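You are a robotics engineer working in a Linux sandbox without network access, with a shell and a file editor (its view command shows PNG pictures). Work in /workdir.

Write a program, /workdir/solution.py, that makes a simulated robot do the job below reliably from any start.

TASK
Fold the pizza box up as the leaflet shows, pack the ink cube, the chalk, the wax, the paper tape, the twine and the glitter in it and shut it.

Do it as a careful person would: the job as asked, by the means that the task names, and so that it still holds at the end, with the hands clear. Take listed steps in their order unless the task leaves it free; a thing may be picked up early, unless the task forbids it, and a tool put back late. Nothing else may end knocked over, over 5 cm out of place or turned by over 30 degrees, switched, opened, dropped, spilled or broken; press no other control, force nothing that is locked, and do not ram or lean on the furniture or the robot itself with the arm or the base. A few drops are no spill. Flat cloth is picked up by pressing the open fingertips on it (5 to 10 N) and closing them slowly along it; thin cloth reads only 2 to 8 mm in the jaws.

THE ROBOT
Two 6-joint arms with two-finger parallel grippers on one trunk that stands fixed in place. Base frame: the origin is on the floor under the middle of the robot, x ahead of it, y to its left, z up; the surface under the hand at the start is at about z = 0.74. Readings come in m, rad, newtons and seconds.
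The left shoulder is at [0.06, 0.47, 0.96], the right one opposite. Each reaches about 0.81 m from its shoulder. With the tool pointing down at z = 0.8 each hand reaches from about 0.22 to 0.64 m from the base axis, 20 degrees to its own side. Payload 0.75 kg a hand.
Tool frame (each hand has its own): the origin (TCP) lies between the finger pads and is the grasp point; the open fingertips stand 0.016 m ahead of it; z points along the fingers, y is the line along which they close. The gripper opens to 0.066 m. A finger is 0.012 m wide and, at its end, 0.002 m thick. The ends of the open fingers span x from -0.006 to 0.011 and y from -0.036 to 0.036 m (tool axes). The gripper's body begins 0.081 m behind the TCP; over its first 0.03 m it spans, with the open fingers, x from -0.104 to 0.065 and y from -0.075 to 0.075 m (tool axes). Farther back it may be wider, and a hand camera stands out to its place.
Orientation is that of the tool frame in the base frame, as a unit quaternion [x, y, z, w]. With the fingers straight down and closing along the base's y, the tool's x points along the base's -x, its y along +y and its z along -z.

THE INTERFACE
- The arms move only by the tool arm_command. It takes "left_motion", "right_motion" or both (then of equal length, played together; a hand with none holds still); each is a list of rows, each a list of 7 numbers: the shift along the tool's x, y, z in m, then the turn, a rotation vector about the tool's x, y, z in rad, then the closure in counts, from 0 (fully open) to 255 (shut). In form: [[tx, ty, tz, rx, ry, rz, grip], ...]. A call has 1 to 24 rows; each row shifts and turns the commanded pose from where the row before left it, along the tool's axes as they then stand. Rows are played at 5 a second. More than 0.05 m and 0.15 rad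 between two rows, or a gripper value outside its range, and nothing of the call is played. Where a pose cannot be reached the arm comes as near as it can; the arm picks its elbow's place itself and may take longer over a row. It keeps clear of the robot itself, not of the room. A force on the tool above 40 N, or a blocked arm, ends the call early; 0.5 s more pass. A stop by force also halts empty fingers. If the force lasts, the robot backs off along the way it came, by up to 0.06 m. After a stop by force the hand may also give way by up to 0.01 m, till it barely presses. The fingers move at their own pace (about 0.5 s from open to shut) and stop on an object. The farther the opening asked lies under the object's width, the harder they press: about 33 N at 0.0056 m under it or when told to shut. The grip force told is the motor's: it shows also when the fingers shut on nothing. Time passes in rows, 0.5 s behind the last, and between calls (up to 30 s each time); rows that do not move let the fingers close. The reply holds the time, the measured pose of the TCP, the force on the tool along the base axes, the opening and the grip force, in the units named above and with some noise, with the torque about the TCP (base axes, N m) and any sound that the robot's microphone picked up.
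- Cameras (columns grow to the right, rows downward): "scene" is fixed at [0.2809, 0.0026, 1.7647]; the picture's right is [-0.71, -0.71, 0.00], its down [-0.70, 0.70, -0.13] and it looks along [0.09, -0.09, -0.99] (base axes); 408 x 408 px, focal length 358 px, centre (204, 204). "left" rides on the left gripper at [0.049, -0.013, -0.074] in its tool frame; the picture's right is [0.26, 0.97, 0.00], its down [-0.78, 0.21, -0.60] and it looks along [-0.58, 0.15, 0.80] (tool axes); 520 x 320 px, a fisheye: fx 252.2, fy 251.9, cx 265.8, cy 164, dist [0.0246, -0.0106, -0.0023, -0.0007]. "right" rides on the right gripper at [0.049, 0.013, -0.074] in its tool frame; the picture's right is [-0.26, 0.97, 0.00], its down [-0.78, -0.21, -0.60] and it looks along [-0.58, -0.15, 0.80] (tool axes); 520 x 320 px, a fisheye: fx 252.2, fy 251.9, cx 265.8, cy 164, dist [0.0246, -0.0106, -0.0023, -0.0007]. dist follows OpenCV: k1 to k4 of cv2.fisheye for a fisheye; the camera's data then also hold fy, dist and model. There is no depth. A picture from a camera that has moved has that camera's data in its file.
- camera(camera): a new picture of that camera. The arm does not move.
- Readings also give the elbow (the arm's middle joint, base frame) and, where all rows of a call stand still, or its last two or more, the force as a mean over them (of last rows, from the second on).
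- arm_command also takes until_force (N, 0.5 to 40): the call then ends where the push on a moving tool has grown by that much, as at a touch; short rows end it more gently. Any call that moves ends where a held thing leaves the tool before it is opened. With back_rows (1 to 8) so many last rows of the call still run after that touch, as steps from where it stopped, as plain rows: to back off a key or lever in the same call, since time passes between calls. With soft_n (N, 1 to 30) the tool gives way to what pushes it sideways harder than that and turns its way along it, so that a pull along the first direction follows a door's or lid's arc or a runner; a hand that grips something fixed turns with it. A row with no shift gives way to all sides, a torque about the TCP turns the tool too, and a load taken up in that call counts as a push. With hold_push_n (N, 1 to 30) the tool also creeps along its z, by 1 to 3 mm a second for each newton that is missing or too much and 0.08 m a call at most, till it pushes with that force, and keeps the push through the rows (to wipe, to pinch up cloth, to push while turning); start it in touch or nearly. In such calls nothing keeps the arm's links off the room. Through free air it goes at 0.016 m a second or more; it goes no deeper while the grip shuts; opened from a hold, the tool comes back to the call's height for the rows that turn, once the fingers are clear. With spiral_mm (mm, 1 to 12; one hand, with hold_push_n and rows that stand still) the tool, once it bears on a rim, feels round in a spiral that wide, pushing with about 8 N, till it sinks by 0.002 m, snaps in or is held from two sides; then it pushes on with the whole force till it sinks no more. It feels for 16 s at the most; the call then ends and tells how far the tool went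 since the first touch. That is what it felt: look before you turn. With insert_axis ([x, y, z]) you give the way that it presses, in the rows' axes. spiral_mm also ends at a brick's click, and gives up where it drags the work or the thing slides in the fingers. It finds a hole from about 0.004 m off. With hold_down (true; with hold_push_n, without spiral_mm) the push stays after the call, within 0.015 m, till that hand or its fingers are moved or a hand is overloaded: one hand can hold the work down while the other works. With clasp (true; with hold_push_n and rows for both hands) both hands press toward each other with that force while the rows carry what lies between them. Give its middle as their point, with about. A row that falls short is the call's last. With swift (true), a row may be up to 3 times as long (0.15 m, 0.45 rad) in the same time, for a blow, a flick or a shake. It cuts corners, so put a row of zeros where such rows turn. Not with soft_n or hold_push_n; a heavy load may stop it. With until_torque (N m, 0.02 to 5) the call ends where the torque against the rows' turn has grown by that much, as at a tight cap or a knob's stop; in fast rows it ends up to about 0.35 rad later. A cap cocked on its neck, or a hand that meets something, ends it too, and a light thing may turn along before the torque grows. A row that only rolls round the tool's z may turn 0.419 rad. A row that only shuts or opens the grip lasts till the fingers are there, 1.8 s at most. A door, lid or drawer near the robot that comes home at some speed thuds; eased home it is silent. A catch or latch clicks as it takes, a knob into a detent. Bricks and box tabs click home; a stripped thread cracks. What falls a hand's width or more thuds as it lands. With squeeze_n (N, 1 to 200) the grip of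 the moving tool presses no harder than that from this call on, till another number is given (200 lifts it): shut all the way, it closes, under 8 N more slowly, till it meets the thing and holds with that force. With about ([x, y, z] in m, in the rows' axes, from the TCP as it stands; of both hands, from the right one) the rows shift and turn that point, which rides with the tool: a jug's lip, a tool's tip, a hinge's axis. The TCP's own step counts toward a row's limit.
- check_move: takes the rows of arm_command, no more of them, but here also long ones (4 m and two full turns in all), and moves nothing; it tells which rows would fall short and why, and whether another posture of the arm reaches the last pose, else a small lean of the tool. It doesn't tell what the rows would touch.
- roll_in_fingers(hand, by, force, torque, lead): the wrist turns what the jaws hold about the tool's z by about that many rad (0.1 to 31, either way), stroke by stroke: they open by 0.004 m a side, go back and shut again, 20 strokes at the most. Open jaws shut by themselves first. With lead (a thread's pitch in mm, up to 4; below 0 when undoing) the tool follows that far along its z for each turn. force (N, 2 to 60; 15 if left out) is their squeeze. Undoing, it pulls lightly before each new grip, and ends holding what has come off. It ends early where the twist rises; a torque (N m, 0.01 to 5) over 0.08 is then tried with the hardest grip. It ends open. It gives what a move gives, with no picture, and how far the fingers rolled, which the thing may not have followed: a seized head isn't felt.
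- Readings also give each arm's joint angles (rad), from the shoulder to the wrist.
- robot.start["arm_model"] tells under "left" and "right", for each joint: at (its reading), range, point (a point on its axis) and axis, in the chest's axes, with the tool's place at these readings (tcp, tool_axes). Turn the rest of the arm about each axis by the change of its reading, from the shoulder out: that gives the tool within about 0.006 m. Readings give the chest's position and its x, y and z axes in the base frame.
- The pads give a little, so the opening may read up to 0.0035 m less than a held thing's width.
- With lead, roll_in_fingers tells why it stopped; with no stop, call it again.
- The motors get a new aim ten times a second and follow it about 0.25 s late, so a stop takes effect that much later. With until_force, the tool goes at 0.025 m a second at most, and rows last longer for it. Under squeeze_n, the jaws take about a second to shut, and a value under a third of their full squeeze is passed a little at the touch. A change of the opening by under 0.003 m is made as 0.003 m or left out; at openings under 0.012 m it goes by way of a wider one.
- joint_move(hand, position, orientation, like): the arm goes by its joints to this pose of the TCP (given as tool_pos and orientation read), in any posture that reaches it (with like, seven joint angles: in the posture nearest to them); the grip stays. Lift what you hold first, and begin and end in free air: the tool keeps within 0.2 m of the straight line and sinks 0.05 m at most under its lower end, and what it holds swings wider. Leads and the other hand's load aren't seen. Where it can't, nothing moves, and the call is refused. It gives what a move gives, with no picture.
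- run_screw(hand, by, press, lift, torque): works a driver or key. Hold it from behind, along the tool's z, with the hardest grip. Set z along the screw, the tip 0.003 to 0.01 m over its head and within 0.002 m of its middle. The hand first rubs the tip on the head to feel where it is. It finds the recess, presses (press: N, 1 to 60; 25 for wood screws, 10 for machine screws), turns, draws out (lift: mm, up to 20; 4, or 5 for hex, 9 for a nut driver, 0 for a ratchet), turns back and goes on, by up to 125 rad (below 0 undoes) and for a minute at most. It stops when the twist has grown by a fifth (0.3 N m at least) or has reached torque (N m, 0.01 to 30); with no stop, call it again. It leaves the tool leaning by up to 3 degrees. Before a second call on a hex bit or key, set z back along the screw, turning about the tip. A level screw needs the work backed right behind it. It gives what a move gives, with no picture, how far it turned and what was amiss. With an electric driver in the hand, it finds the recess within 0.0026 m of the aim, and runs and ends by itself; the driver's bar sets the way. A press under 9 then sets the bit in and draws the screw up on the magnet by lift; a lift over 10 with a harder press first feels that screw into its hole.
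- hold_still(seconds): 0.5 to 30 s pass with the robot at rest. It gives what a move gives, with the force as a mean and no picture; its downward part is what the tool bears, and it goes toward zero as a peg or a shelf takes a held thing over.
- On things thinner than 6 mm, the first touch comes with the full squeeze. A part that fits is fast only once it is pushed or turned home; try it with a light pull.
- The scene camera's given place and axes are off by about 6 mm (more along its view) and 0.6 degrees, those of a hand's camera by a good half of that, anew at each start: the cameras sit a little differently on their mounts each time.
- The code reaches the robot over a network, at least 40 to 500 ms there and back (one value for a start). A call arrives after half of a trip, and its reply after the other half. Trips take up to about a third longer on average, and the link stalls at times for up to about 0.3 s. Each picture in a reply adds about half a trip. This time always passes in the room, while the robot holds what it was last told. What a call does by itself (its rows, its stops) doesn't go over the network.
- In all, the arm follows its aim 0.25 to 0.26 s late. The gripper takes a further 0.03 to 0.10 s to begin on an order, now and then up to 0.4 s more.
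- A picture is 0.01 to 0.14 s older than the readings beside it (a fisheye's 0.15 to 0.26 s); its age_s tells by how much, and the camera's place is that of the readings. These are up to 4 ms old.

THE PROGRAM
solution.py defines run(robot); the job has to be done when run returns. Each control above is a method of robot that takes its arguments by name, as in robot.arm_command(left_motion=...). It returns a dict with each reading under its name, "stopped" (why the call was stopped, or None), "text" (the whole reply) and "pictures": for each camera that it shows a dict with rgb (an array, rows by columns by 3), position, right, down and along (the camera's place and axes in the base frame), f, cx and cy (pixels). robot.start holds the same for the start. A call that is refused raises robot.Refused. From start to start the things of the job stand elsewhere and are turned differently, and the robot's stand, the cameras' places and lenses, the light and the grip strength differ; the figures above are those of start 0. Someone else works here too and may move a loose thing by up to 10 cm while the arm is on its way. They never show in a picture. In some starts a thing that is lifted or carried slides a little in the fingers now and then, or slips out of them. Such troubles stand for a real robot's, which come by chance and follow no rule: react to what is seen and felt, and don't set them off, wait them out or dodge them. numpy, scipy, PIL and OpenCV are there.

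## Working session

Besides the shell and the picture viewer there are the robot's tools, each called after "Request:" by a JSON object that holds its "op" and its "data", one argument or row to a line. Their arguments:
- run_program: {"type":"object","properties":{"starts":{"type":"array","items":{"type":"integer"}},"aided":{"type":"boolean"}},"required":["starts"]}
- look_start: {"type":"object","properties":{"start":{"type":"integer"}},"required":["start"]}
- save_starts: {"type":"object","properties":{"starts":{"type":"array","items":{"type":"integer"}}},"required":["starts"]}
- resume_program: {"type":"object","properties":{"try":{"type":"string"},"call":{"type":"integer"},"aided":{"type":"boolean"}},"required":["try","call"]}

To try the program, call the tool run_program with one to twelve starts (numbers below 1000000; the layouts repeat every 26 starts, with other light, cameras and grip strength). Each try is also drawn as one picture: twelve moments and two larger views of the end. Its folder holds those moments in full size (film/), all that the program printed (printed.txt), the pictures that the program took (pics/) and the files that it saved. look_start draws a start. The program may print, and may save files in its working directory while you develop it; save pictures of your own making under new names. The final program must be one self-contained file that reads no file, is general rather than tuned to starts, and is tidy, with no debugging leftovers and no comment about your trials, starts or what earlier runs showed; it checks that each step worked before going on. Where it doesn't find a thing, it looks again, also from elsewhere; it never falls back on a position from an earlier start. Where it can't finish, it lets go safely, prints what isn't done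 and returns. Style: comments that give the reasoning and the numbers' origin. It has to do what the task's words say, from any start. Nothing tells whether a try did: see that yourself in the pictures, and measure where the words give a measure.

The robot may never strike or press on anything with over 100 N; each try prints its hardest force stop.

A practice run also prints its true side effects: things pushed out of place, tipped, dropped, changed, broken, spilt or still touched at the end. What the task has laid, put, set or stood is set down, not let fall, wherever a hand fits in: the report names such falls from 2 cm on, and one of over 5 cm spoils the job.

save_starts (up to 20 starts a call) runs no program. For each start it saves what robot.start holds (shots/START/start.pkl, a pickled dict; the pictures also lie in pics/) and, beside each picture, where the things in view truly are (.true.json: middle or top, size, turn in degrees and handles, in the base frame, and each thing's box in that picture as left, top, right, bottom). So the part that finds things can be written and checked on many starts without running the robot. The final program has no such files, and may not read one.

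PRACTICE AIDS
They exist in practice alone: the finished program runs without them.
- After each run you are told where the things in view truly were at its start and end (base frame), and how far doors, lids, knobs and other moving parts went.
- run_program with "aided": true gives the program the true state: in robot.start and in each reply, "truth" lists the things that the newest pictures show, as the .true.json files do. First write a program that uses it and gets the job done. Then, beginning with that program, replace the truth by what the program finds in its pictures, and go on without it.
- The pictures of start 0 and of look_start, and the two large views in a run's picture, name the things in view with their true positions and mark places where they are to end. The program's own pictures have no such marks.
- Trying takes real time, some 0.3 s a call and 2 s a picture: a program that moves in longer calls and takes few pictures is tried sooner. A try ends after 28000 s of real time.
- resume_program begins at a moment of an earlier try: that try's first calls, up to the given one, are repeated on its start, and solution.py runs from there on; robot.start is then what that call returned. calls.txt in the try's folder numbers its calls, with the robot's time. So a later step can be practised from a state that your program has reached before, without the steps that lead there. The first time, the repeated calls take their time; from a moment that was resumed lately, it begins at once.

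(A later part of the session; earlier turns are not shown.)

View /workdir/v/s0.png

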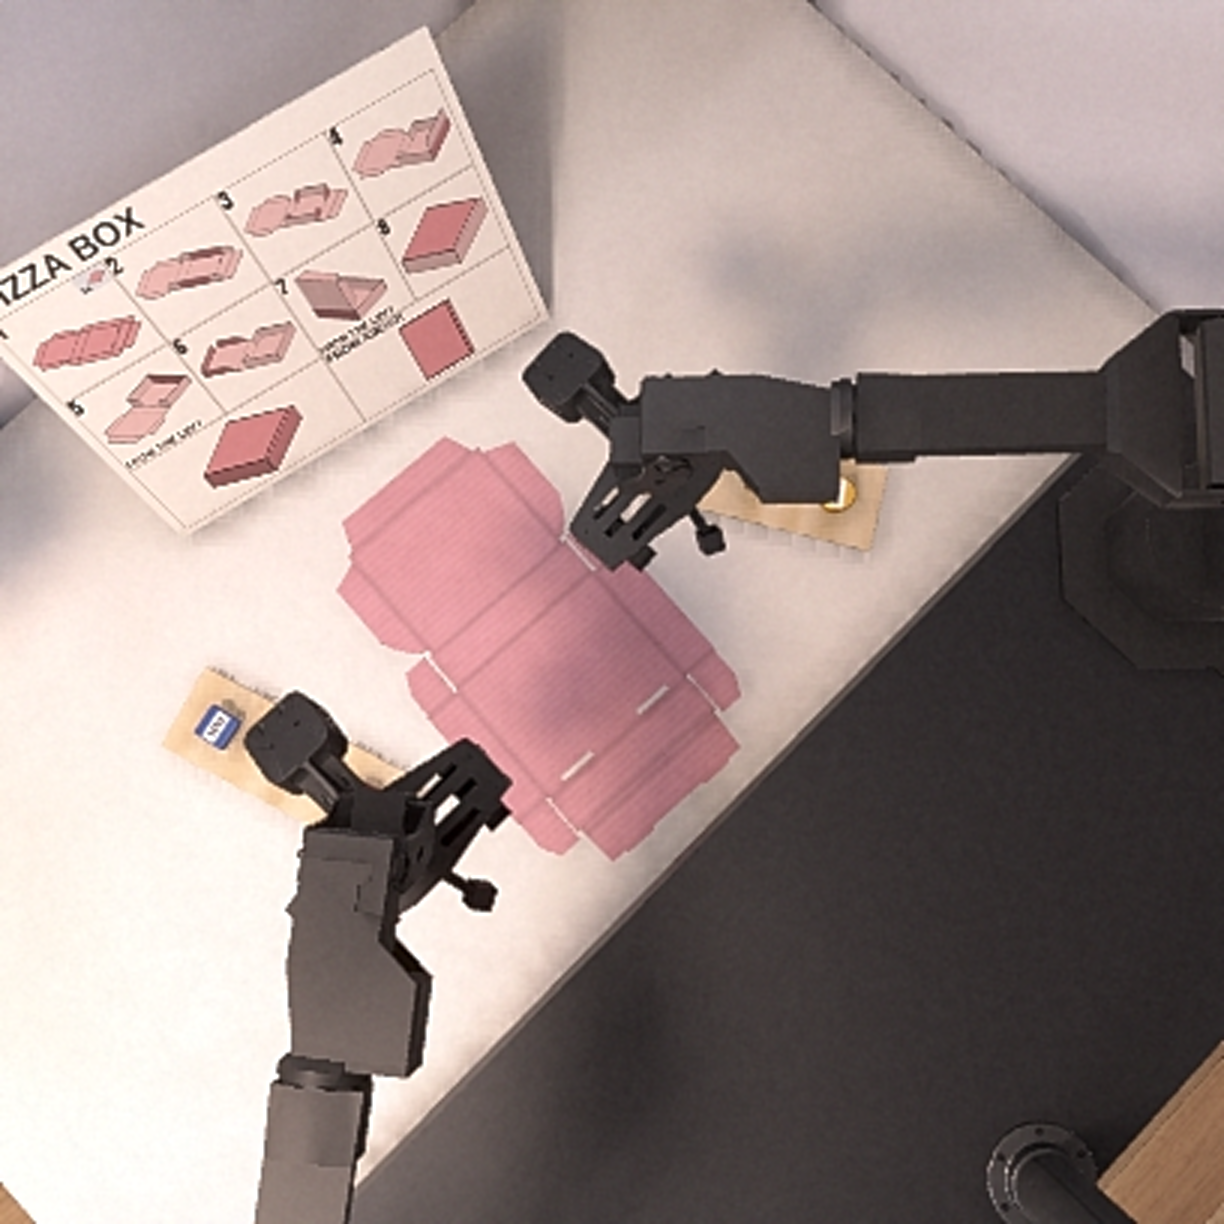

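View /workdir/v/s1.png

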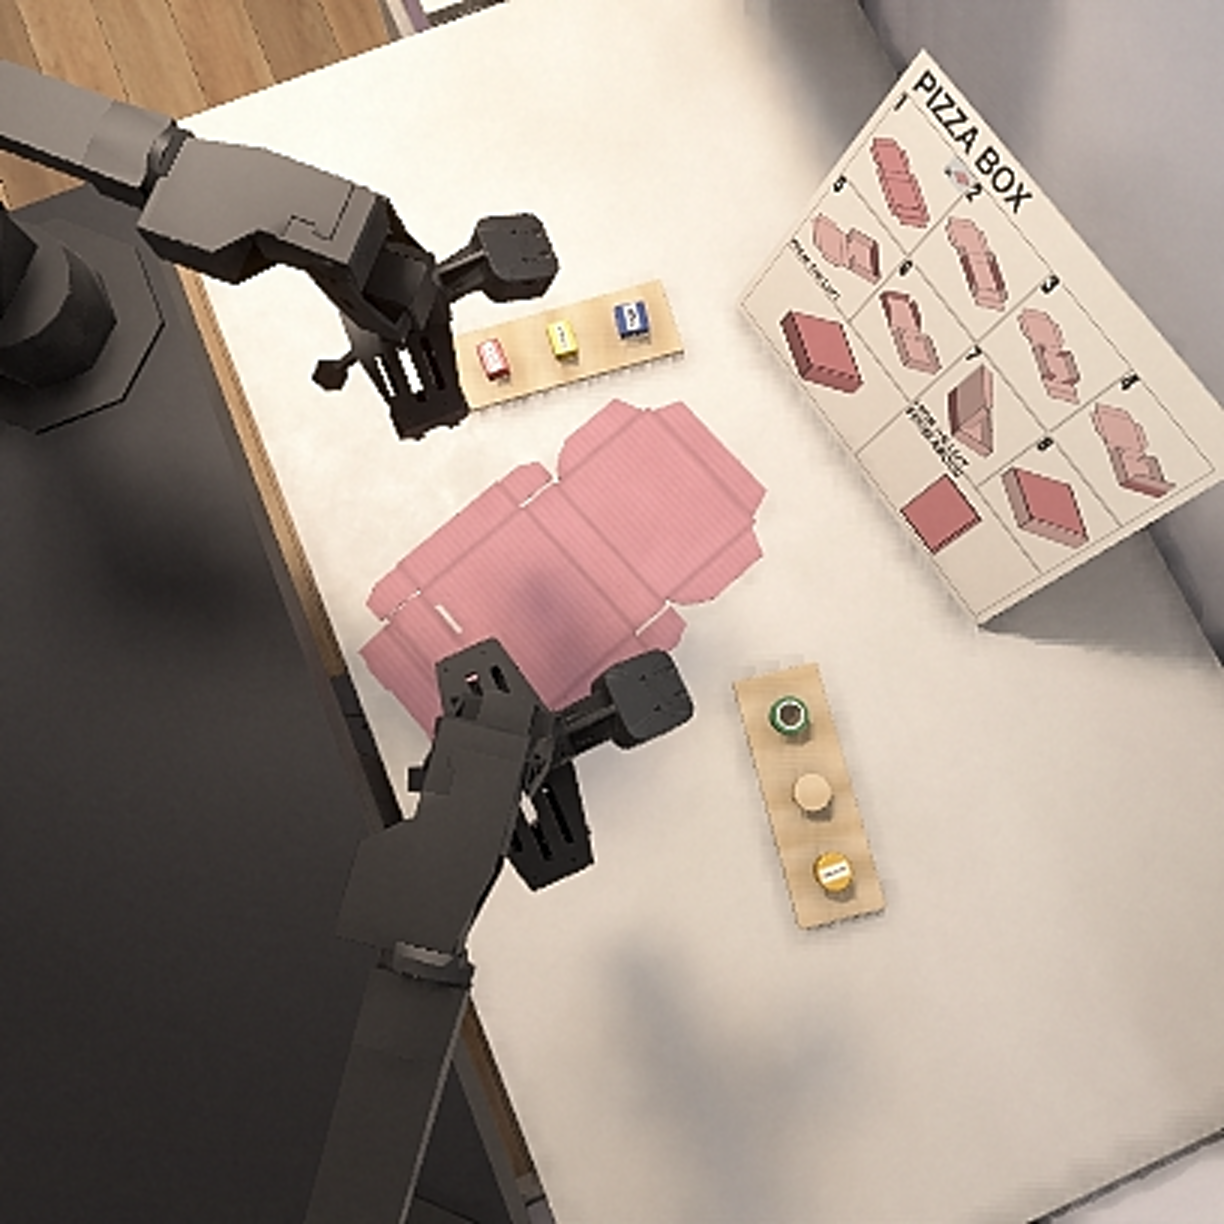

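```bash
cd /workdir; python3 - <<'E'
import json,numpy as np,pickle
allparts={}
for s in range(26):
  seen={}
  for c in ['scene','left','right']:
    for t in json.load(open(f'/workdir/shots/{s}/pics/000_{c}.true.json'))['things']:
        seen[t['name']]=t
  b=seen.get('pizza box')
  d=pickle.load(open(f'shots/{s}/start.pkl','rb'))
  sc=d['pictures']['scene']
  print(s,b and (b['centre'],b['size'],b['yaw']), 'cam',sc['position'],sc['f'],sc['rgb'].shape, d['chest position'])
  print('     ',[(n,t['centre'][:2],t['yaw']) for n,t in seen.items() if not n.startswith('pizza box')])
  if b:
    y=np.radians(b['yaw']+90);R=np.array([[np.cos(y),np.sin(y)],[-np.sin(y),np.cos(y)]])
    for n,t in seen.items():
      if 'pivot' in t:
        allparts.setdefault(n,[]).append(np.r_[R@(np.array(t['centre'][:2])-b['centre'][:2]),R@(np.array(t['pivot'][:2])-b['centre'][:2]),R@np.array(t['axis'][:2]),t['shut_open'], (R@(np.array(t['handles'][0][:2])-b['centre'][:2]) if 'handles' in t else [0,0])])
np.set_printoptions(precision=4,suppress=True,linewidth=200)
for n,v in allparts.items(): print(n,len(v),np.mean(v,0),np.std(v,0)[:4])
E
```

```text
0 ([0.36, -0.014, 0.741], [0.173, 0.138, 0.003], -94.0) cam [0.2809 0.0026 1.7647] 358.1 (408, 408, 3) [-0.0, 0.0, 0.96]
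      [('ink cube', [0.562, 0.249], 103.0), ('chalk', [0.491, 0.226], 108.0), ('wax', [0.42, 0.203], 113.0), ('paper tape', [0.436, -0.245], 116.0), ('twine', [0.372, -0.283], 121.0), ('glitter', [0.307, -0.321], 126.0), ('second narrow board', [0.372, -0.283], 121.0)]
1 ([0.375, 0.051, 0.741], [0.173, 0.138, 0.003], -72.0) cam [ 0.3827 -0.1573  1.711 ] 326.8 (408, 408, 3) [-0.0001, 0.0001, 0.9599]
      [('ink cube', [0.593, 0.293], 79.0), ('chalk', [0.518, 0.301], 84.0), ('wax', [0.443, 0.309], 89.0), ('paper tape', [0.57, -0.145], 166.0), ('twine', [0.558, -0.219], 171.0), ('glitter', [0.546, -0.293], 176.0)]
2 ([0.355, 0.036, 0.741], [0.173, 0.138, 0.003], -97.0) cam [ 0.106  -0.363   2.0289] 560.5 (408, 408, 3) [0.0, 0.0, 0.96]
      [('ink cube', [0.404, 0.263], -72.0), ('chalk', [0.473, 0.292], -67.0), ('wax', [0.542, 0.321], -62.0), ('paper tape', [0.369, -0.174], -164.0), ('twine', [0.396, -0.244], -159.0), ('glitter', [0.424, -0.314], -154.0), ('second narrow board', [0.396, -0.244], -159.0), ('first narrow board', [0.473, 0.292], -67.0)]
3 ([0.345, -0.082, 0.741], [0.173, 0.138, 0.003], -96.0) cam [ 0.2701 -0.0584  1.7712] 388.3 (408, 408, 3) [0.0001, 0.0002, 0.9599]
      [('ink cube', [0.398, 0.275], -148.0), ('chalk', [0.444, 0.215], -143.0), ('wax', [0.49, 0.155], -138.0), ('paper tape', [0.49, -0.285], 105.0), ('twine', [0.42, -0.311], 110.0), ('glitter', [0.349, -0.337], 115.0), ('second narrow board', [0.42, -0.311], 110.0)]
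4 ([0.375, 0.039, 0.741], [0.173, 0.138, 0.003], -100.0) cam [0.3414 0.1615 1.7147] 349.9 (408, 408, 3) [-0.0, -0.0002, 0.9599]
      [('ink cube', [0.542, 0.255], 54.0), ('chalk', [0.477, 0.293], 59.0), ('wax', [0.413, 0.331], 64.0), ('paper tape', [0.396, -0.166], -111.0), ('twine', [0.468, -0.187], -106.0), ('glitter', [0.54, -0.207], -101.0), ('first narrow board', [0.477, 0.293], 59.0)]
5 ([0.363, -0.042, 0.741], [0.173, 0.138, 0.003], -59.0) cam [ 0.157  -0.1054  1.7412] 346.3 (408, 408, 3) [-0.0001, -0.0001, 0.96]
      [('ink cube', [0.357, 0.234], -58.0), ('chalk', [0.417, 0.28], -53.0), ('wax', [0.476, 0.325], -48.0), ('paper tape', [0.494, -0.257], 99.0), ('twine', [0.421, -0.275], 104.0), ('glitter', [0.349, -0.293], 109.0), ('second narrow board', [0.421, -0.275], 104.0), ('first narrow board', [0.417, 0.28], -53.0)]
6 ([0.305, -0.106, 0.741], [0.173, 0.138, 0.003], -68.0) cam [ 0.2539 -0.1825  1.742 ] 345.3 (408, 408, 3) [0.0002, -0.0002, 0.96]
      [('ink cube', [0.332, 0.176], -70.0), ('chalk', [0.399, 0.207], -65.0), ('wax', [0.467, 0.239], -60.0), ('paper tape', [0.475, -0.417], -29.0), ('twine', [0.506, -0.349], -24.0), ('glitter', [0.536, -0.28], -19.0), ('first narrow board', [0.399, 0.207], -65.0)]
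7 ([0.312, -0.066, 0.741], [0.173, 0.138, 0.003], -53.0) cam [ 0.0885 -0.0361  1.7655] 385.5 (408, 408, 3) [-0.0001, 0.0001, 0.9599]
      [('ink cube', [0.336, 0.292], 167.0), ('chalk', [0.326, 0.217], 172.0), ('wax', [0.316, 0.143], 177.0), ('paper tape', [0.32, -0.401], -37.0), ('twine', [0.36, -0.337], -32.0), ('glitter', [0.4, -0.274], -27.0), ('second narrow board', [0.36, -0.337], -32.0)]
8 ([0.327, 0.049, 0.741], [0.173, 0.138, 0.003], -99.0) cam [ 0.1874 -0.1249  1.7043] 362.4 (408, 408, 3) [-0.0002, 0.0, 0.9599]
      [('ink cube', [0.526, 0.234], 52.0), ('chalk', [0.464, 0.275], 57.0), ('wax', [0.401, 0.317], 62.0), ('paper tape', [0.52, -0.164], 129.0), ('twine', [0.466, -0.216], 134.0), ('glitter', [0.412, -0.268], 139.0), ('second narrow board', [0.466, -0.216], 134.0)]
9 ([0.313, 0.031, 0.741], [0.173, 0.138, 0.003], -120.0) cam [ 0.2355 -0.1852  1.7431] 340.3 (408, 408, 3) [-0.0001, -0.0, 0.9601]
      [('ink cube', [0.334, 0.274], -105.0), ('chalk', [0.408, 0.261], -100.0), ('wax', [0.481, 0.248], -95.0), ('paper tape', [0.536, -0.322], 49.0), ('twine', [0.475, -0.278], 54.0), ('glitter', [0.414, -0.234], 59.0), ('first narrow board', [0.408, 0.261], -100.0)]
10 ([0.35, 0.01, 0.741], [0.173, 0.138, 0.003], -67.0) cam [ 0.2179 -0.1168  1.7161] 332.6 (408, 408, 3) [-0.0001, -0.0001, 0.9599]
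      [('ink cube', [0.568, 0.267], 89.0), ('chalk', [0.493, 0.261], 94.0), ('wax', [0.418, 0.255], 99.0), ('paper tape', [0.307, -0.247], -98.0), ('twine', [0.381, -0.25], -93.0), ('glitter', [0.456, -0.254], -88.0), ('second narrow board', [0.381, -0.25], -93.0), ('first narrow board', [0.493, 0.261], 94.0)]
11 ([0.342, 0.032, 0.742], [0.173, 0.138, 0.003], -98.0) cam [-4.0000e-04 -6.9800e-02  2.0114e+00] 521.3 (408, 408, 3) [-0.0, 0.0, 0.96]
      [('ink cube', [0.548, 0.268], 53.0), ('chalk', [0.484, 0.307], 58.0), ('wax', [0.42, 0.347], 63.0), ('paper tape', [0.398, -0.159], -162.0), ('twine', [0.428, -0.228], -157.0), ('glitter', [0.457, -0.297], -152.0), ('first narrow board', [0.484, 0.307], 58.0), ('second narrow board', [0.428, -0.228], -157.0)]
12 ([0.36, 0.059, 0.741], [0.173, 0.138, 0.003], -97.0) cam [0.0583 0.0588 2.1002] 560.5 (408, 408, 3) [0.0001, -0.0001, 0.9599]
      [('ink cube', [0.402, 0.259], 39.0), ('chalk', [0.351, 0.313], 44.0), ('wax', [0.299, 0.367], 49.0), ('paper tape', [0.5, -0.153], -177.0), ('twine', [0.51, -0.227], -172.0), ('glitter', [0.52, -0.301], -167.0), ('first narrow board', [0.351, 0.313], 44.0)]
13 ([0.37, 0.01, 0.742], [0.173, 0.138, 0.003], -56.0) cam [ 0.2402 -0.0474  1.7388] 335.1 (408, 408, 3) [0.0001, 0.0001, 0.9601]
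      [('ink cube', [0.54, 0.382], 137.0), ('chalk', [0.494, 0.323], 142.0), ('wax', [0.448, 0.264], 147.0), ('paper tape', [0.433, -0.171], 171.0), ('twine', [0.427, -0.246], 176.0), ('glitter', [0.421, -0.321], -179.0)]
14 ([0.348, 0.047, 0.741], [0.173, 0.138, 0.003], -82.0) cam [ 0.1939 -0.0178  1.7159] 381.6 (408, 408, 3) [-0.0001, 0.0, 0.9602]
      [('ink cube', [0.475, 0.248], -98.0), ('chalk', [0.55, 0.243], -93.0), ('wax', [0.625, 0.239], -88.0), ('paper tape', [0.563, -0.152], 166.0), ('twine', [0.552, -0.226], 171.0), ('glitter', [0.54, -0.3], 176.0), ('first narrow board', [0.55, 0.243], -93.0)]
15 ([0.378, -0.116, 0.741], [0.173, 0.138, 0.003], -109.0) cam [ 0.1229 -0.106   1.7233] 393.0 (408, 408, 3) [-0.0001, 0.0001, 0.96]
      [('ink cube', [0.296, 0.113], -100.0), ('chalk', [0.371, 0.106], -95.0), ('wax', [0.446, 0.099], -90.0), ('paper tape', [0.352, -0.314], -128.0), ('twine', [0.415, -0.355], -123.0), ('glitter', [0.478, -0.396], -118.0), ('first narrow board', [0.371, 0.106], -95.0), ('second narrow board', [0.415, -0.355], -123.0)]
16 ([0.397, -0.113, 0.741], [0.173, 0.138, 0.003], -122.0) cam [0.052  0.0474 2.0536] 461.6 (408, 408, 3) [0.0001, -0.0, 0.9599]
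      [('ink cube', [0.595, 0.163], 91.0), ('chalk', [0.521, 0.156], 96.0), ('wax', [0.446, 0.148], 101.0), ('paper tape', [0.315, -0.325], -149.0), ('twine', [0.358, -0.386], -144.0), ('glitter', [0.402, -0.447], -139.0), ('second narrow board', [0.358, -0.386], -144.0)]
17 ([0.351, 0.067, 0.742], [0.173, 0.138, 0.003], -80.0) cam [ 0.212  -0.1809  1.7498] 394.9 (408, 408, 3) [0.0, 0.0002, 0.9601]
      [('ink cube', [0.368, 0.248], -71.0), ('chalk', [0.437, 0.278], -66.0), ('wax', [0.505, 0.308], -61.0), ('paper tape', [0.411, -0.283], -58.0), ('twine', [0.471, -0.237], -53.0), ('glitter', [0.53, -0.192], -48.0), ('first narrow board', [0.437, 0.278], -67.0)]
18 ([0.369, -0.066, 0.741], [0.173, 0.138, 0.003], -106.0) cam [ 0.2015 -0.2852  1.6818] 349.4 (408, 408, 3) [0.0, -0.0001, 0.9601]
      [('ink cube', [0.56, 0.133], 88.0), ('chalk', [0.485, 0.129], 93.0), ('wax', [0.411, 0.125], 98.0), ('paper tape', [0.528, -0.403], 74.0), ('twine', [0.454, -0.389], 79.0), ('glitter', [0.38, -0.375], 84.0), ('first narrow board', [0.485, 0.129], 93.0)]
19 ([0.345, -0.093, 0.741], [0.173, 0.138, 0.003], -73.0) cam [ 0.233  -0.1137  1.8888] 463.0 (408, 408, 3) [0.0001, 0.0001, 0.96]
      [('ink cube', [0.62, 0.112], 71.0), ('chalk', [0.547, 0.13], 76.0), ('wax', [0.475, 0.148], 81.0), ('paper tape', [0.477, -0.345], -115.0), ('twine', [0.547, -0.371], -110.0), ('glitter', [0.618, -0.396], -105.0), ('yellow gift box', [0.62, 0.668], -81.0)]
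20 ([0.306, 0.015, 0.741], [0.173, 0.138, 0.003], -93.0) cam [ 0.188  -0.0389  1.7418] 360.2 (408, 408, 3) [0.0001, -0.0001, 0.9599]
      [('ink cube', [0.481, 0.205], 25.0), ('chalk', [0.443, 0.27], 30.0), ('wax', [0.405, 0.334], 35.0), ('paper tape', [0.529, -0.205], 158.0), ('twine', [0.507, -0.277], 163.0), ('glitter', [0.485, -0.349], 168.0)]
21 ([0.372, -0.04, 0.741], [0.173, 0.138, 0.003], -109.0) cam [ 0.1236 -0.1756  2.0464] 518.0 (408, 408, 3) [-0.0001, -0.0001, 0.96]
      [('ink cube', [0.46, 0.345], 161.0), ('chalk', [0.442, 0.272], 166.0), ('wax', [0.424, 0.199], 171.0), ('paper tape', [0.355, -0.229], -124.0), ('twine', [0.421, -0.266], -119.0), ('glitter', [0.486, -0.302], -114.0), ('second narrow board', [0.421, -0.266], -119.0)]
22 ([0.342, 0.054, 0.741], [0.173, 0.138, 0.003], -104.0) cam [-0.0091 -0.1538  2.0657] 484.6 (408, 408, 3) [-0.0, -0.0, 0.96]
      [('ink cube', [0.278, 0.313], -98.0), ('chalk', [0.353, 0.309], -93.0), ('wax', [0.427, 0.305], -88.0), ('paper tape', [0.491, -0.282], 57.0), ('twine', [0.425, -0.247], 62.0), ('glitter', [0.359, -0.211], 67.0), ('first narrow board', [0.353, 0.309], -93.0)]
23 ([0.365, -0.168, 0.741], [0.173, 0.138, 0.003], -73.0) cam [0.2341 0.0831 1.7035] 368.5 (408, 408, 3) [0.0, -0.0, 0.9599]
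      [('ink cube', [0.388, 0.154], -88.0), ('chalk', [0.463, 0.163], -83.0), ('wax', [0.537, 0.172], -78.0), ('paper tape', [0.55, -0.351], 100.0), ('twine', [0.478, -0.371], 105.0), ('glitter', [0.406, -0.39], 110.0), ('first narrow board', [0.463, 0.163], -83.0)]
24 ([0.344, -0.001, 0.741], [0.173, 0.138, 0.003], -80.0) cam [ 0.0455 -0.1308  2.0423] 526.2 (408, 408, 3) [-0.0001, -0.0, 0.96]
      [('ink cube', [0.311, 0.259], -112.0), ('chalk', [0.383, 0.237], -107.0), ('wax', [0.455, 0.216], -102.0), ('paper tape', [0.379, -0.249], -112.0), ('twine', [0.451, -0.271], -107.0), ('glitter', [0.522, -0.292], -102.0), ('second narrow board', [0.451, -0.271], -107.0)]
25 ([0.349, -0.035, 0.741], [0.173, 0.138, 0.003], -75.0) cam [ 0.1438 -0.0397  1.7297] 361.2 (408, 408, 3) [0.0002, -0.0, 0.9602]
      [('ink cube', [0.396, 0.194], 9.0), ('chalk', [0.378, 0.266], 14.0), ('wax', [0.36, 0.339], 19.0), ('paper tape', [0.456, -0.362], -35.0), ('twine', [0.493, -0.297], -30.0), ('glitter', [0.531, -0.232], -25.0), ('second narrow board', [0.493, -0.297], -30.0)]
pizza box right side 23 [ 0.0002 -0.1061  0.0002 -0.0865 -0.9991 -0.0015 90.      0.      0.      0.    ] [0.0006 0.0004 0.0006 0.0003]
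pizza box right back ear 17 [ 0.0882 -0.1057  0.0657 -0.1067  0.0013 -0.9989 90.      0.      0.1041 -0.1017] [0.0006 0.0006 0.0007 0.0006]
pizza box right front ear 19 [-0.0897 -0.1061 -0.0655 -0.1069 -0.001   0.9991 90.      0.     -0.1079 -0.102 ] [0.0007 0.0008 0.0007 0.0004]
pizza box right lid wing 6 [ 0.1749 -0.096   0.1723 -0.0816 -0.9991 -0.0044 90.      0.      0.1835 -0.1046] [0.0006 0.0012 0.0006 0.0012]
pizza box back wall 14 [ 0.0888  0.0002  0.0692  0.0002 -0.0003 -0.9996 90.      0.      0.      0.    ] [0.0005 0.0006 0.0003 0.0005]
pizza box left side 22 [-0.0002  0.1062 -0.0002  0.0865  0.9991  0.002  90.      0.      0.      0.    ] [0.0005 0.0003 0.0005 0.0003]
pizza box left front ear 17 [-0.0902  0.1057 -0.0659  0.1066 -0.0024  0.9997 90.      0.     -0.1085  0.0976] [0.0007 0.0006 0.0008 0.0005]
pizza box left back ear 19 [ 0.0878  0.106   0.0655  0.107   0.0015 -0.9991 90.      0.      0.104   0.0981] [0.0006 0.0006 0.0006 0.0004]
pizza box front wall 16 [-0.0888 -0.0002 -0.069  -0.0001 -0.0009  0.9994 90.      0.      0.      0.    ] [0.0004 0.0006 0.0004 0.0006]
pizza box left lid wing 7 [ 0.1745  0.0973  0.172   0.0826  0.9994  0.0036 90.      0.      0.183   0.1057] [0.0004 0.001  0.0003 0.0008]
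pizza box wall top 10 [-0.1115  0.0001 -0.108  -0.      0.0003  0.9997 90.      0.      0.      0.    ] [0.0003 0.0007 0.0005 0.0007]
pizza box lid 4 [ 0.1721 -0.0001  0.1082  0.      0.0007 -0.9989 90.      0.      0.      0.    ] [0.0004 0.0012 0.0002 0.0005]
pizza box inner wall 6 [-0.134   0.0003 -0.1149  0.0003  0.0041  0.9998 90.      0.     -0.1451  0.0005] [0.0005 0.0006 0.0003 0.0007]
```

```bash
cd /workdir; python3 - <<'E'
import pickle,cv2,numpy as np
ims=[]
for s in range(26):
    d=pickle.load(open(f'shots/{s}/start.pkl','rb'))
    p=d['pictures']['scene']
    # ortho projection
    xs=np.linspace(0.95,0.1,255); ys=np.linspace(0.55,-0.55,330)
    X,Y=np.meshgrid(xs,ys,indexing='ij')
    P=np.stack([X,Y,np.full_like(X,0.74)],-1)-p['position']
    z=P@p['along'];u=p['cx']+p['f']*(P@p['right'])/z;v=p['cy']+p['f']*(P@p['down'])/z
    im=cv2.remap(p['rgb'],u.astype('f4'),v.astype('f4'),cv2.INTER_LINEAR)[...,::-1].copy()
    cv2.putText(im,str(s),(5,20),0,0.7,(0,0,255),2)
    ims.append(im)
while len(ims)<30: ims.append(ims[0]*0)
cv2.imwrite('v/all.png',np.vstack([np.hstack(ims[i*5:i*5+5]) for i in range(6)]))
E
```

```text
(no output)
```

View /workdir/v/all.png

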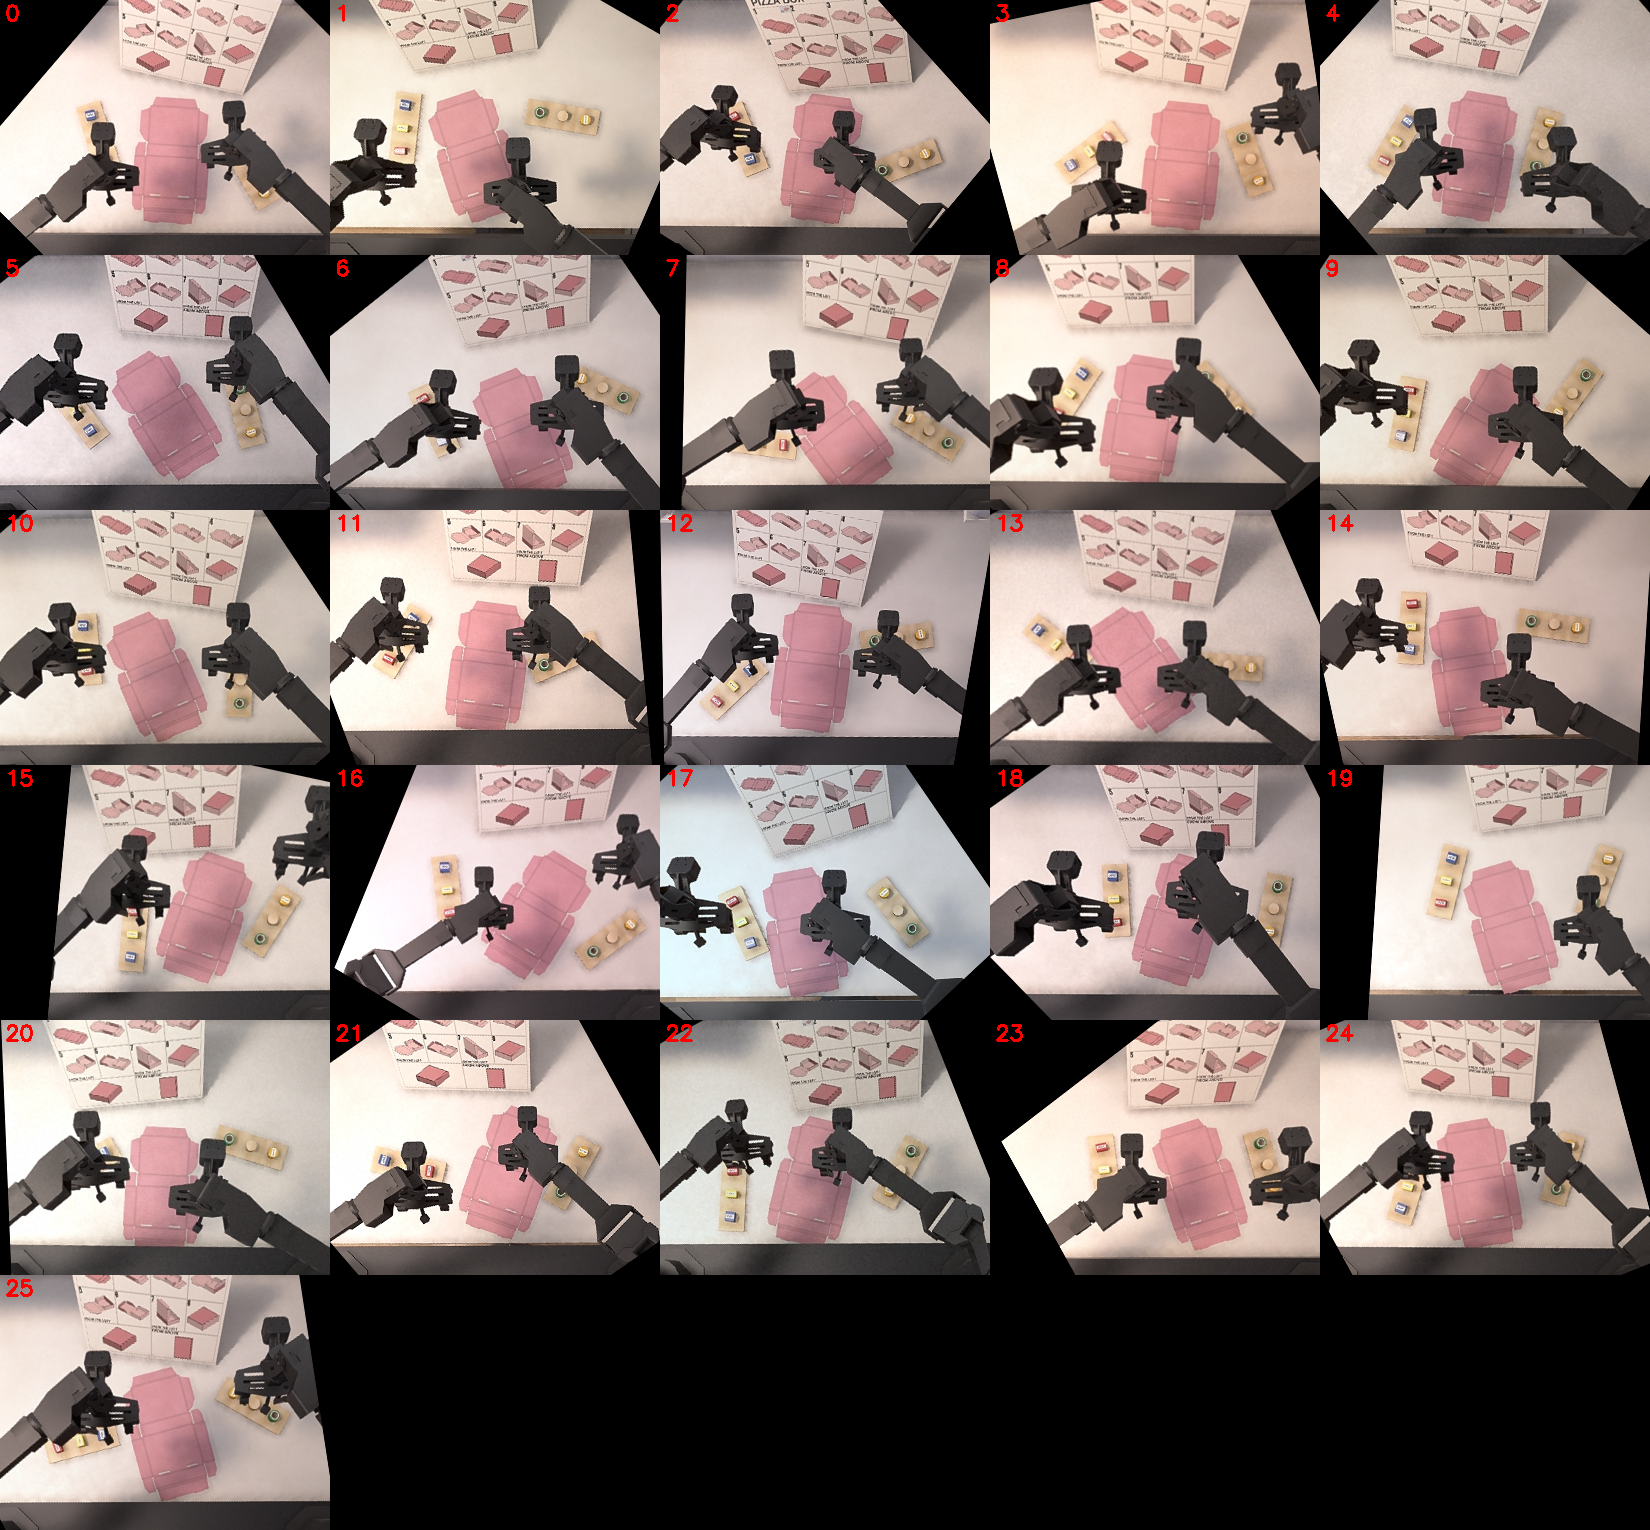

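```bash
cd /workdir; cat > solution.py <<'E'
import numpy as np, pickle, os
from scipy.spatial.transform import Rotation as Rot
def R_of(yaw=0,pitch=0,roll=0):
    D=np.array([[-1,0,0],[0,1,0],[0,0,-1.]])
    return Rot.from_euler('ZYX',[yaw,pitch,roll],degrees=True).as_matrix()@D
def run(robot):
    print(os.getcwd(), os.listdir('.'))
    print([a for a in dir(robot) if not a.startswith('_')])
    print(robot.start.keys())
    def jm(h,p,R):
        try:
            r=robot.joint_move(hand=h,position=list(map(float,p)),orientation=list(map(float,Rot.from_matrix(R).as_quat())))
            print(r['text'])
        except robot.Refused as e: print('refused',e)
    def cam(c):
        r=robot.camera(camera=c); print(r.keys(), r['t']); return r
    jm('left',[0.3,0.35,1.0],R_of(0))
    jm('right',[0.3,-0.35,1.0],R_of(0))
    r=cam('scene'); print(r.get('truth'))
    for y in (0.08,-0.05,-0.18):
        jm('right',[0.66,y,0.98],R_of(-15,-25))
        cam('right')
    for y in (0.05,-0.1):
        jm('right',[0.62,y,0.90],R_of(-15,-20))
        cam('right')
    jm('right',[0.36,-0.014,0.88],R_of(0,20)); cam('right')
    jm('right',[0.26,-0.014,0.84],R_of(0,20)); cam('right')
    jm('right',[0.52,-0.014,0.88],R_of(0,20)); cam('right')
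    r=robot.arm_command(right_motion=[[0,0,-0.02,0,0,0,255]]*4)
    print(r['text'], r.keys(), r['pictures'].keys())
    cam('right')
    r=robot.check_move(right_motion=[[0,0,-0.02,0,0,0,255],[0.5,0,0,0,0,0,255]])
    print(r)
E
```

```text
(no output)
```

Request:
{"op": "run_program", "data": {
  "starts": [0],
  "aided": true
}}

```text
start 0: the program crashed; ended at 4 s after 3 calls; force stops 0; side effects: none; picture: runs/004_start0/film.png
truly, at the start (base frame, m): pizza box middle [0.36, -0.014, 0.741], turned -94.0 degrees; ink cube middle [0.562, 0.249, 0.757], turned 103.0 degrees; pizza box inside top [0.361, -0.014, 0.743], turned -94.0 degrees; chalk middle [0.491, 0.226, 0.757], turned 108.0 degrees; wax middle [0.42, 0.203, 0.757], turned 113.0 degrees; paper tape middle [0.436, -0.245, 0.757], turned 116.0 degrees; twine middle [0.372, -0.283, 0.757], turned 121.0 degrees; glitter middle [0.307, -0.321, 0.757], turned 126.0 degrees; pizza box right side middle [0.353, -0.12, 0.741], turned to 0.0 degrees (shut 90.0, open 0.0); pizza box right back ear middle [0.441, -0.125, 0.741], turned to 0.0 degrees (shut 90.0, open 0.0); second narrow board middle [0.372, -0.283, 0.744], turned 121.0 degrees; pizza box right front ear middle [0.263, -0.114, 0.741], turned to 0.0 degrees (shut 90.0, open 0.0); pizza box right lid wing middle [0.528, -0.121, 0.741], turned to 0.0 degrees (shut 90.0, open 0.0); pizza box back wall middle [0.448, -0.02, 0.741], turned to -0.0 degrees (shut 90.0, open 0.0); pizza box left side middle [0.366, 0.092, 0.741], turned to 0.0 degrees (shut 90.0, open 0.0); pizza box left front ear middle [0.277, 0.097, 0.741], turned to 0.0 degrees (shut 90.0, open 0.0)
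truly, at the end (base frame, m): pizza box middle [0.36, -0.014, 0.741], turned -94.0 degrees; ink cube middle [0.562, 0.249, 0.757], turned 103.0 degrees; pizza box inside top [0.361, -0.014, 0.743], turned -94.0 degrees; chalk middle [0.491, 0.226, 0.757], turned 108.0 degrees; wax middle [0.42, 0.203, 0.757], turned 113.0 degrees; paper tape middle [0.436, -0.245, 0.757], turned 116.0 degrees; twine middle [0.372, -0.283, 0.757], turned 121.0 degrees; glitter middle [0.307, -0.321, 0.757], turned 126.0 degrees; second narrow board middle [0.372, -0.283, 0.744], turned 121.0 degrees; first narrow board middle [0.491, 0.226, 0.744], turned 108.0 degrees; pizza box right side middle [0.353, -0.12, 0.741], turned to 0.0 degrees (shut 90.0, open 0.0); pizza box right front ear middle [0.263, -0.114, 0.741], turned to 0.0 degrees (shut 90.0, open 0.0); pizza box left front ear middle [0.277, 0.097, 0.741], turned to 0.0 degrees (shut 90.0, open 0.0); pizza box right back ear middle [0.441, -0.125, 0.741], turned to 0.0 degrees (shut 90.0, open 0.0); pizza box left side middle [0.366, 0.092, 0.741], turned to 0.0 degrees (shut 90.0, open 0.0); pizza box left back ear middle [0.454, 0.086, 0.741], turned to 0.0 degrees (shut 90.0, open 0.0)
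truly, parts that move: pizza box right side turns from 90 (shut) to 0 (open) degrees: 0 at the start, 0 to 0 on the way, 0 at the end; pizza box right back ear turns from 90 (shut) to 0 (open) degrees: 0 at the start, 0 to 0 on the way, 0 at the end; pizza box right front ear turns from 90 (shut) to 0 (open) degrees: 0 at the start, 0 to 0 on the way, 0 at the end; pizza box right lid wing turns from 90 (shut) to 0 (open) degrees: 0 at the start, 0 to 0 on the way, 0 at the end; pizza box back wall turns from 90 (shut) to 0 (open) degrees: -0 at the start, -0 to -0 on the way, -0 at the end; pizza box left side turns from 90 (shut) to 0 (open) degrees: 0 at the start, 0 to 0 on the way, 0 at the end; pizza box left front ear turns from 90 (shut) to 0 (open) degrees: 0 at the start, 0 to 0 on the way, 0 at the end; pizza box front wall turns from 90 (shut) to 0 (open) degrees: -0 at the start, -0 to -0 on the way, -0 at the end
/workdir/runs/004_start0 ['.link', 'solution.py', 'printed.txt', 'pics']
['Refused', 'start']
dict_keys(['stopped', 'text', 't', 'left_tool_pos', 'left_orientation', 'left_wrist_force', 'left_torque', 'left_opening', 'left_grasp_force', 'left_joint angles', 'left_elbow', 'right_tool_pos', 'right_orientation', 'right_wrist_force', 'right_torque', 'right_opening', 'right_grasp_force', 'right_joint angles', 'right_elbow', 'chest position', 'chest axes', 'truth', 'pictures', 'arm_model'])
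t: 1.6
left_tool_pos: [0.3001, 0.3502, 0.9956]
left_orientation: [0.0, 1.0, 0.005, -0.01]
left_wrist_force: [6.8, -4.3, 2.5]
left_torque: [0.25, 0.22, 0.01]
left_opening: 0.066
left_grasp_force: 0.1
left_joint angles: [0.464, -0.258, 0.0, 2.065, 0.0, 1.358, 0.464]
left_elbow: [0.0428, 0.4791, 1.2648]
right_tool_pos: [0.3866, -0.1546, 0.9678]
right_orientation: [-0.003, 1.0, -0.006, -0.006]
right_wrist_force: [-4.5, -3.4, -2.8]
right_torque: [0.2, -0.21, -0.03]
right_opening: 0.066
right_grasp_force: 0.0
right_joint angles: [0.768, 0.361, 0.0, 1.382, 0.0, 1.414, 0.763]
right_elbow: [0.1768, -0.357, 1.2191]
chest position: [-0.0, 0.0, 0.96]
chest axes: [[1.0, 0.0, 0.0], [0.0, 1.0, 0.0], [0.0, 0.0, 1.0]]
t: 3.3
left_tool_pos: [0.2999, 0.3501, 0.9953]
left_orientation: [0.0, 1.0, 0.005, -0.01]
left_wrist_force: [5.8, -3.8, 1.8]
left_torque: [0.21, 0.2, -0.02]
left_opening: 0.066
left_grasp_force: 0.0
left_joint angles: [0.464, -0.258, 0.0, 2.065, 0.0, 1.356, 0.464]
left_elbow: [0.0428, 0.4791, 1.2648]
right_tool_pos: [0.2992, -0.3491, 0.9957]
right_orientation: [-0.002, 1.0, -0.004, -0.009]
right_wrist_force: [6.9, 4.8, 3.0]
right_torque: [-0.1, 0.26, -0.05]
right_opening: 0.066
right_grasp_force: 0.1
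right_joint angles: [0.468, -0.26, 0.0, 2.066, 0.002, 1.356, 0.463]
right_elbow: [0.0419, -0.4791, 1.2649]
chest position: [-0.0, 0.0, 0.96]
chest axes: [[1.0, -0.0001, 0.0], [0.0001, 1.0, 0.0], [0.0, 0.0, 1.0]]
Traceback (most recent call last):
  File "solution.py", line 19, in run
    r=cam('scene'); print(r.get('truth'))
  File "solution.py", line 16, in cam
    r=robot.camera(camera=c); print(r.keys(), r['t']); return r
                                              ~^^^^^
KeyError: 't'
```

```bash
cd /workdir; sed -i "s/print(r.keys(), r\['t'\])/print(r.keys(), r['text'])/" solution.py; ls -R runs/004_start0 | head -40; cat runs/004_start0/calls.txt
```

```text
runs/004_start0:
calls.txt
film
film.png
pics
printed.txt
solution.py

runs/004_start0/film:
00_0s.png
01_0s.png
02_0s.png
03_4s.png
04_4s.png
05_4s.png
06_4s.png
07_4s.png
08_4s.png
09_4s.png
10_4s.png
11_4s.png

runs/004_start0/pics:
000_left.json
000_left.png
000_right.json
000_right.png
000_scene.json
000_scene.png
003_scene.json
003_scene.png
1 1.6 s joint_move
2 3.3 s joint_move
3 3.5 s camera
```

Request:
{"op": "run_program", "data": {
  "starts": [0],
  "aided": true
}}

```text
start 0: the program ran to its end; ended at 13 s after 22 calls; force stops 0; side effects: none; picture: runs/005_start0/film.png
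truly, at the start (base frame, m): pizza box middle [0.36, -0.014, 0.741], turned -94.0 degrees; ink cube middle [0.562, 0.249, 0.757], turned 103.0 degrees; pizza box inside top [0.361, -0.014, 0.743], turned -94.0 degrees; chalk middle [0.491, 0.226, 0.757], turned 108.0 degrees; wax middle [0.42, 0.203, 0.757], turned 113.0 degrees; paper tape middle [0.436, -0.245, 0.757], turned 116.0 degrees; twine middle [0.372, -0.283, 0.757], turned 121.0 degrees; glitter middle [0.307, -0.321, 0.757], turned 126.0 degrees; pizza box right side middle [0.353, -0.12, 0.741], turned to 0.0 degrees (shut 90.0, open 0.0); pizza box right back ear middle [0.441, -0.125, 0.741], turned to 0.0 degrees (shut 90.0, open 0.0); second narrow board middle [0.372, -0.283, 0.744], turned 121.0 degrees; pizza box right front ear middle [0.263, -0.114, 0.741], turned to 0.0 degrees (shut 90.0, open 0.0); pizza box right lid wing middle [0.528, -0.121, 0.741], turned to 0.0 degrees (shut 90.0, open 0.0); pizza box back wall middle [0.448, -0.02, 0.741], turned to -0.0 degrees (shut 90.0, open 0.0); pizza box left side middle [0.366, 0.092, 0.741], turned to 0.0 degrees (shut 90.0, open 0.0); pizza box left front ear middle [0.277, 0.097, 0.741], turned to 0.0 degrees (shut 90.0, open 0.0)
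truly, at the end (base frame, m): pizza box middle [0.36, -0.014, 0.741], turned -94.0 degrees; ink cube middle [0.562, 0.249, 0.757], turned 103.0 degrees; pizza box inside top [0.361, -0.014, 0.743], turned -94.0 degrees; chalk middle [0.491, 0.226, 0.757], turned 108.0 degrees; wax middle [0.42, 0.203, 0.757], turned 113.0 degrees; paper tape middle [0.436, -0.245, 0.757], turned 116.0 degrees; twine middle [0.372, -0.283, 0.757], turned 121.0 degrees; glitter middle [0.307, -0.321, 0.757], turned 126.0 degrees; pizza box front wall middle [0.271, -0.008, 0.741], turned to -0.0 degrees (shut 90.0, open 0.0); pizza box wall top middle [0.248, -0.007, 0.741], turned to -0.0 degrees (shut 90.0, open 0.0); pizza box inner wall middle [0.226, -0.006, 0.741], turned to 0.0 degrees (shut 90.0, open 0.0); pizza box right front ear middle [0.263, -0.114, 0.741], turned to 0.0 degrees (shut 90.0, open 0.0); pizza box right side middle [0.353, -0.12, 0.741], turned to 0.0 degrees (shut 90.0, open 0.0); pizza box left front ear middle [0.277, 0.097, 0.741], turned to 0.0 degrees (shut 90.0, open 0.0); pizza box left side middle [0.366, 0.092, 0.741], turned to 0.0 degrees (shut 90.0, open 0.0); pizza box back wall middle [0.448, -0.02, 0.741], turned to -0.0 degrees (shut 90.0, open 0.0)
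truly, parts that move: pizza box right side turns from 90 (shut) to 0 (open) degrees: 0 at the start, 0 to 0 on the way, 0 at the end; pizza box right back ear turns from 90 (shut) to 0 (open) degrees: 0 at the start, 0 to 0 on the way, 0 at the end; pizza box right front ear turns from 90 (shut) to 0 (open) degrees: 0 at the start, 0 to 0 on the way, 0 at the end; pizza box right lid wing turns from 90 (shut) to 0 (open) degrees: 0 at the start, 0 to 0 on the way, 0 at the end; pizza box back wall turns from 90 (shut) to 0 (open) degrees: -0 at the start, -0 to -0 on the way, -0 at the end; pizza box left side turns from 90 (shut) to 0 (open) degrees: 0 at the start, 0 to 0 on the way, 0 at the end; pizza box left front ear turns from 90 (shut) to 0 (open) degrees: 0 at the start, 0 to 0 on the way, 0 at the end; pizza box front wall turns from 90 (shut) to 0 (open) degrees: -0 at the start, -0 to -0 on the way, -0 at the end
 [0.562, 0.249, 0.757], 'size': [0.032, 0.032, 0.019], 'yaw': 103.0, 'tilt': 0, 'foot_top_z': [0.748, 0.767]}, {'name': 'pizza box inside', 'top': [0.361, -0.014, 0.743], 'size': [0.146, 0.101], 'yaw': -94.0}, {'name': 'chalk', 'centre': [0.491, 0.226, 0.757], 'size': [0.036, 0.024, 0.018], 'yaw': 108.0, 'tilt': 0, 'foot_top_z': [0.748, 0.766]}, {'name': 'wax', 'centre': [0.42, 0.203, 0.757], 'size': [0.036, 0.024, 0.018], 'yaw': 113.0, 'tilt': 0, 'foot_top_z': [0.748, 0.766]}, {'name': 'paper tape', 'centre': [0.436, -0.245, 0.757], 'size': [0.035, 0.035, 0.018], 'yaw': 116.0, 'tilt': 0, 'foot_top_z': [0.748, 0.766]}, {'name': 'twine', 'centre': [0.372, -0.283, 0.757], 'size': [0.034, 0.034, 0.019], 'yaw': 121.0, 'tilt': 0, 'foot_top_z': [0.748, 0.767]}, {'name': 'glitter', 'centre': [0.307, -0.321, 0.757], 'size': [0.034, 0.034, 0.019], 'yaw': 126.0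, 'tilt': 0, 'foot_top_z': [0.748, 0.767]}, {'name': 'pizza box front wall', 'centre': [0.271, -0.008, 0.741], 'moves': 'turns', 'axis': [0.06, 1.0, 0.0], 'pivot': [0.291, -0.01, 0.741], 'now': -0.0, 'shut_open': [90.0, 0.0]}, {'name': 'pizza box wall top', 'centre': [0.248, -0.007, 0.741], 'moves': 'turns', 'axis': [0.06, 1.0, 0.0], 'pivot': [0.252, -0.007, 0.741], 'now': -0.0, 'shut_open': [90.0, 0.0]}, {'name': 'pizza box inner wall', 'centre': [0.226, -0.006, 0.741], 'handles': [[0.215, -0.005, 0.741]], 'moves': 'turns', 'axis': [0.06, 1.0, 0.0], 'pivot': [0.245, -0.007, 0.741], 'now': 0.0, 'shut_open': [90.0, 0.0]}, {'name': 'pizza box right front ear', 'centre': [0.263, -0.114, 0.741], 'handles': [[0.245, -0.109, 0.741]], 'moves': 'turns', 'axis': [0.06, 1.0, 0.0], 'pivot': [0.287, -0.116, 0.741], 'now': 0.0, 'shut_open': [90.0, 0.0]}, {'name': 'pizza box right side', 'centre': [0.353, -0.12, 0.741], 'moves': 'turns', 'axis': [-1.0, 0.06, 0.0], 'pivot': [0.354, -0.1, 0.741], 'now': 0.0, 'shut_open': [90.0, 0.0]}, {'name': 'pizza box left front ear', 'centre': [0.277, 0.097, 0.741], 'handles': [[0.258, 0.09, 0.741]], 'moves': 'turns', 'axis': [0.06, 1.0, 0.0], 'pivot': [0.301, 0.097, 0.741], 'now': 0.0, 'shut_open': [90.0, 0.0]}, {'name': 'pizza box left side', 'centre': [0.366, 0.092, 0.741], 'moves': 'turns', 'axis': [1.0, -0.06, 0.0], 'pivot': [0.365, 0.072, 0.741], 'now': 0.0, 'shut_open': [90.0, 0.0]}, {'name': 'pizza box back wall', 'centre': [0.448, -0.02, 0.741], 'moves': 'turns', 'axis': [-0.06, -1.0, 0.0], 'pivot': [0.429, -0.018, 0.741], 'now': -0.0, 'shut_open': [90.0, 0.0]}], 'pictures': {}}
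```

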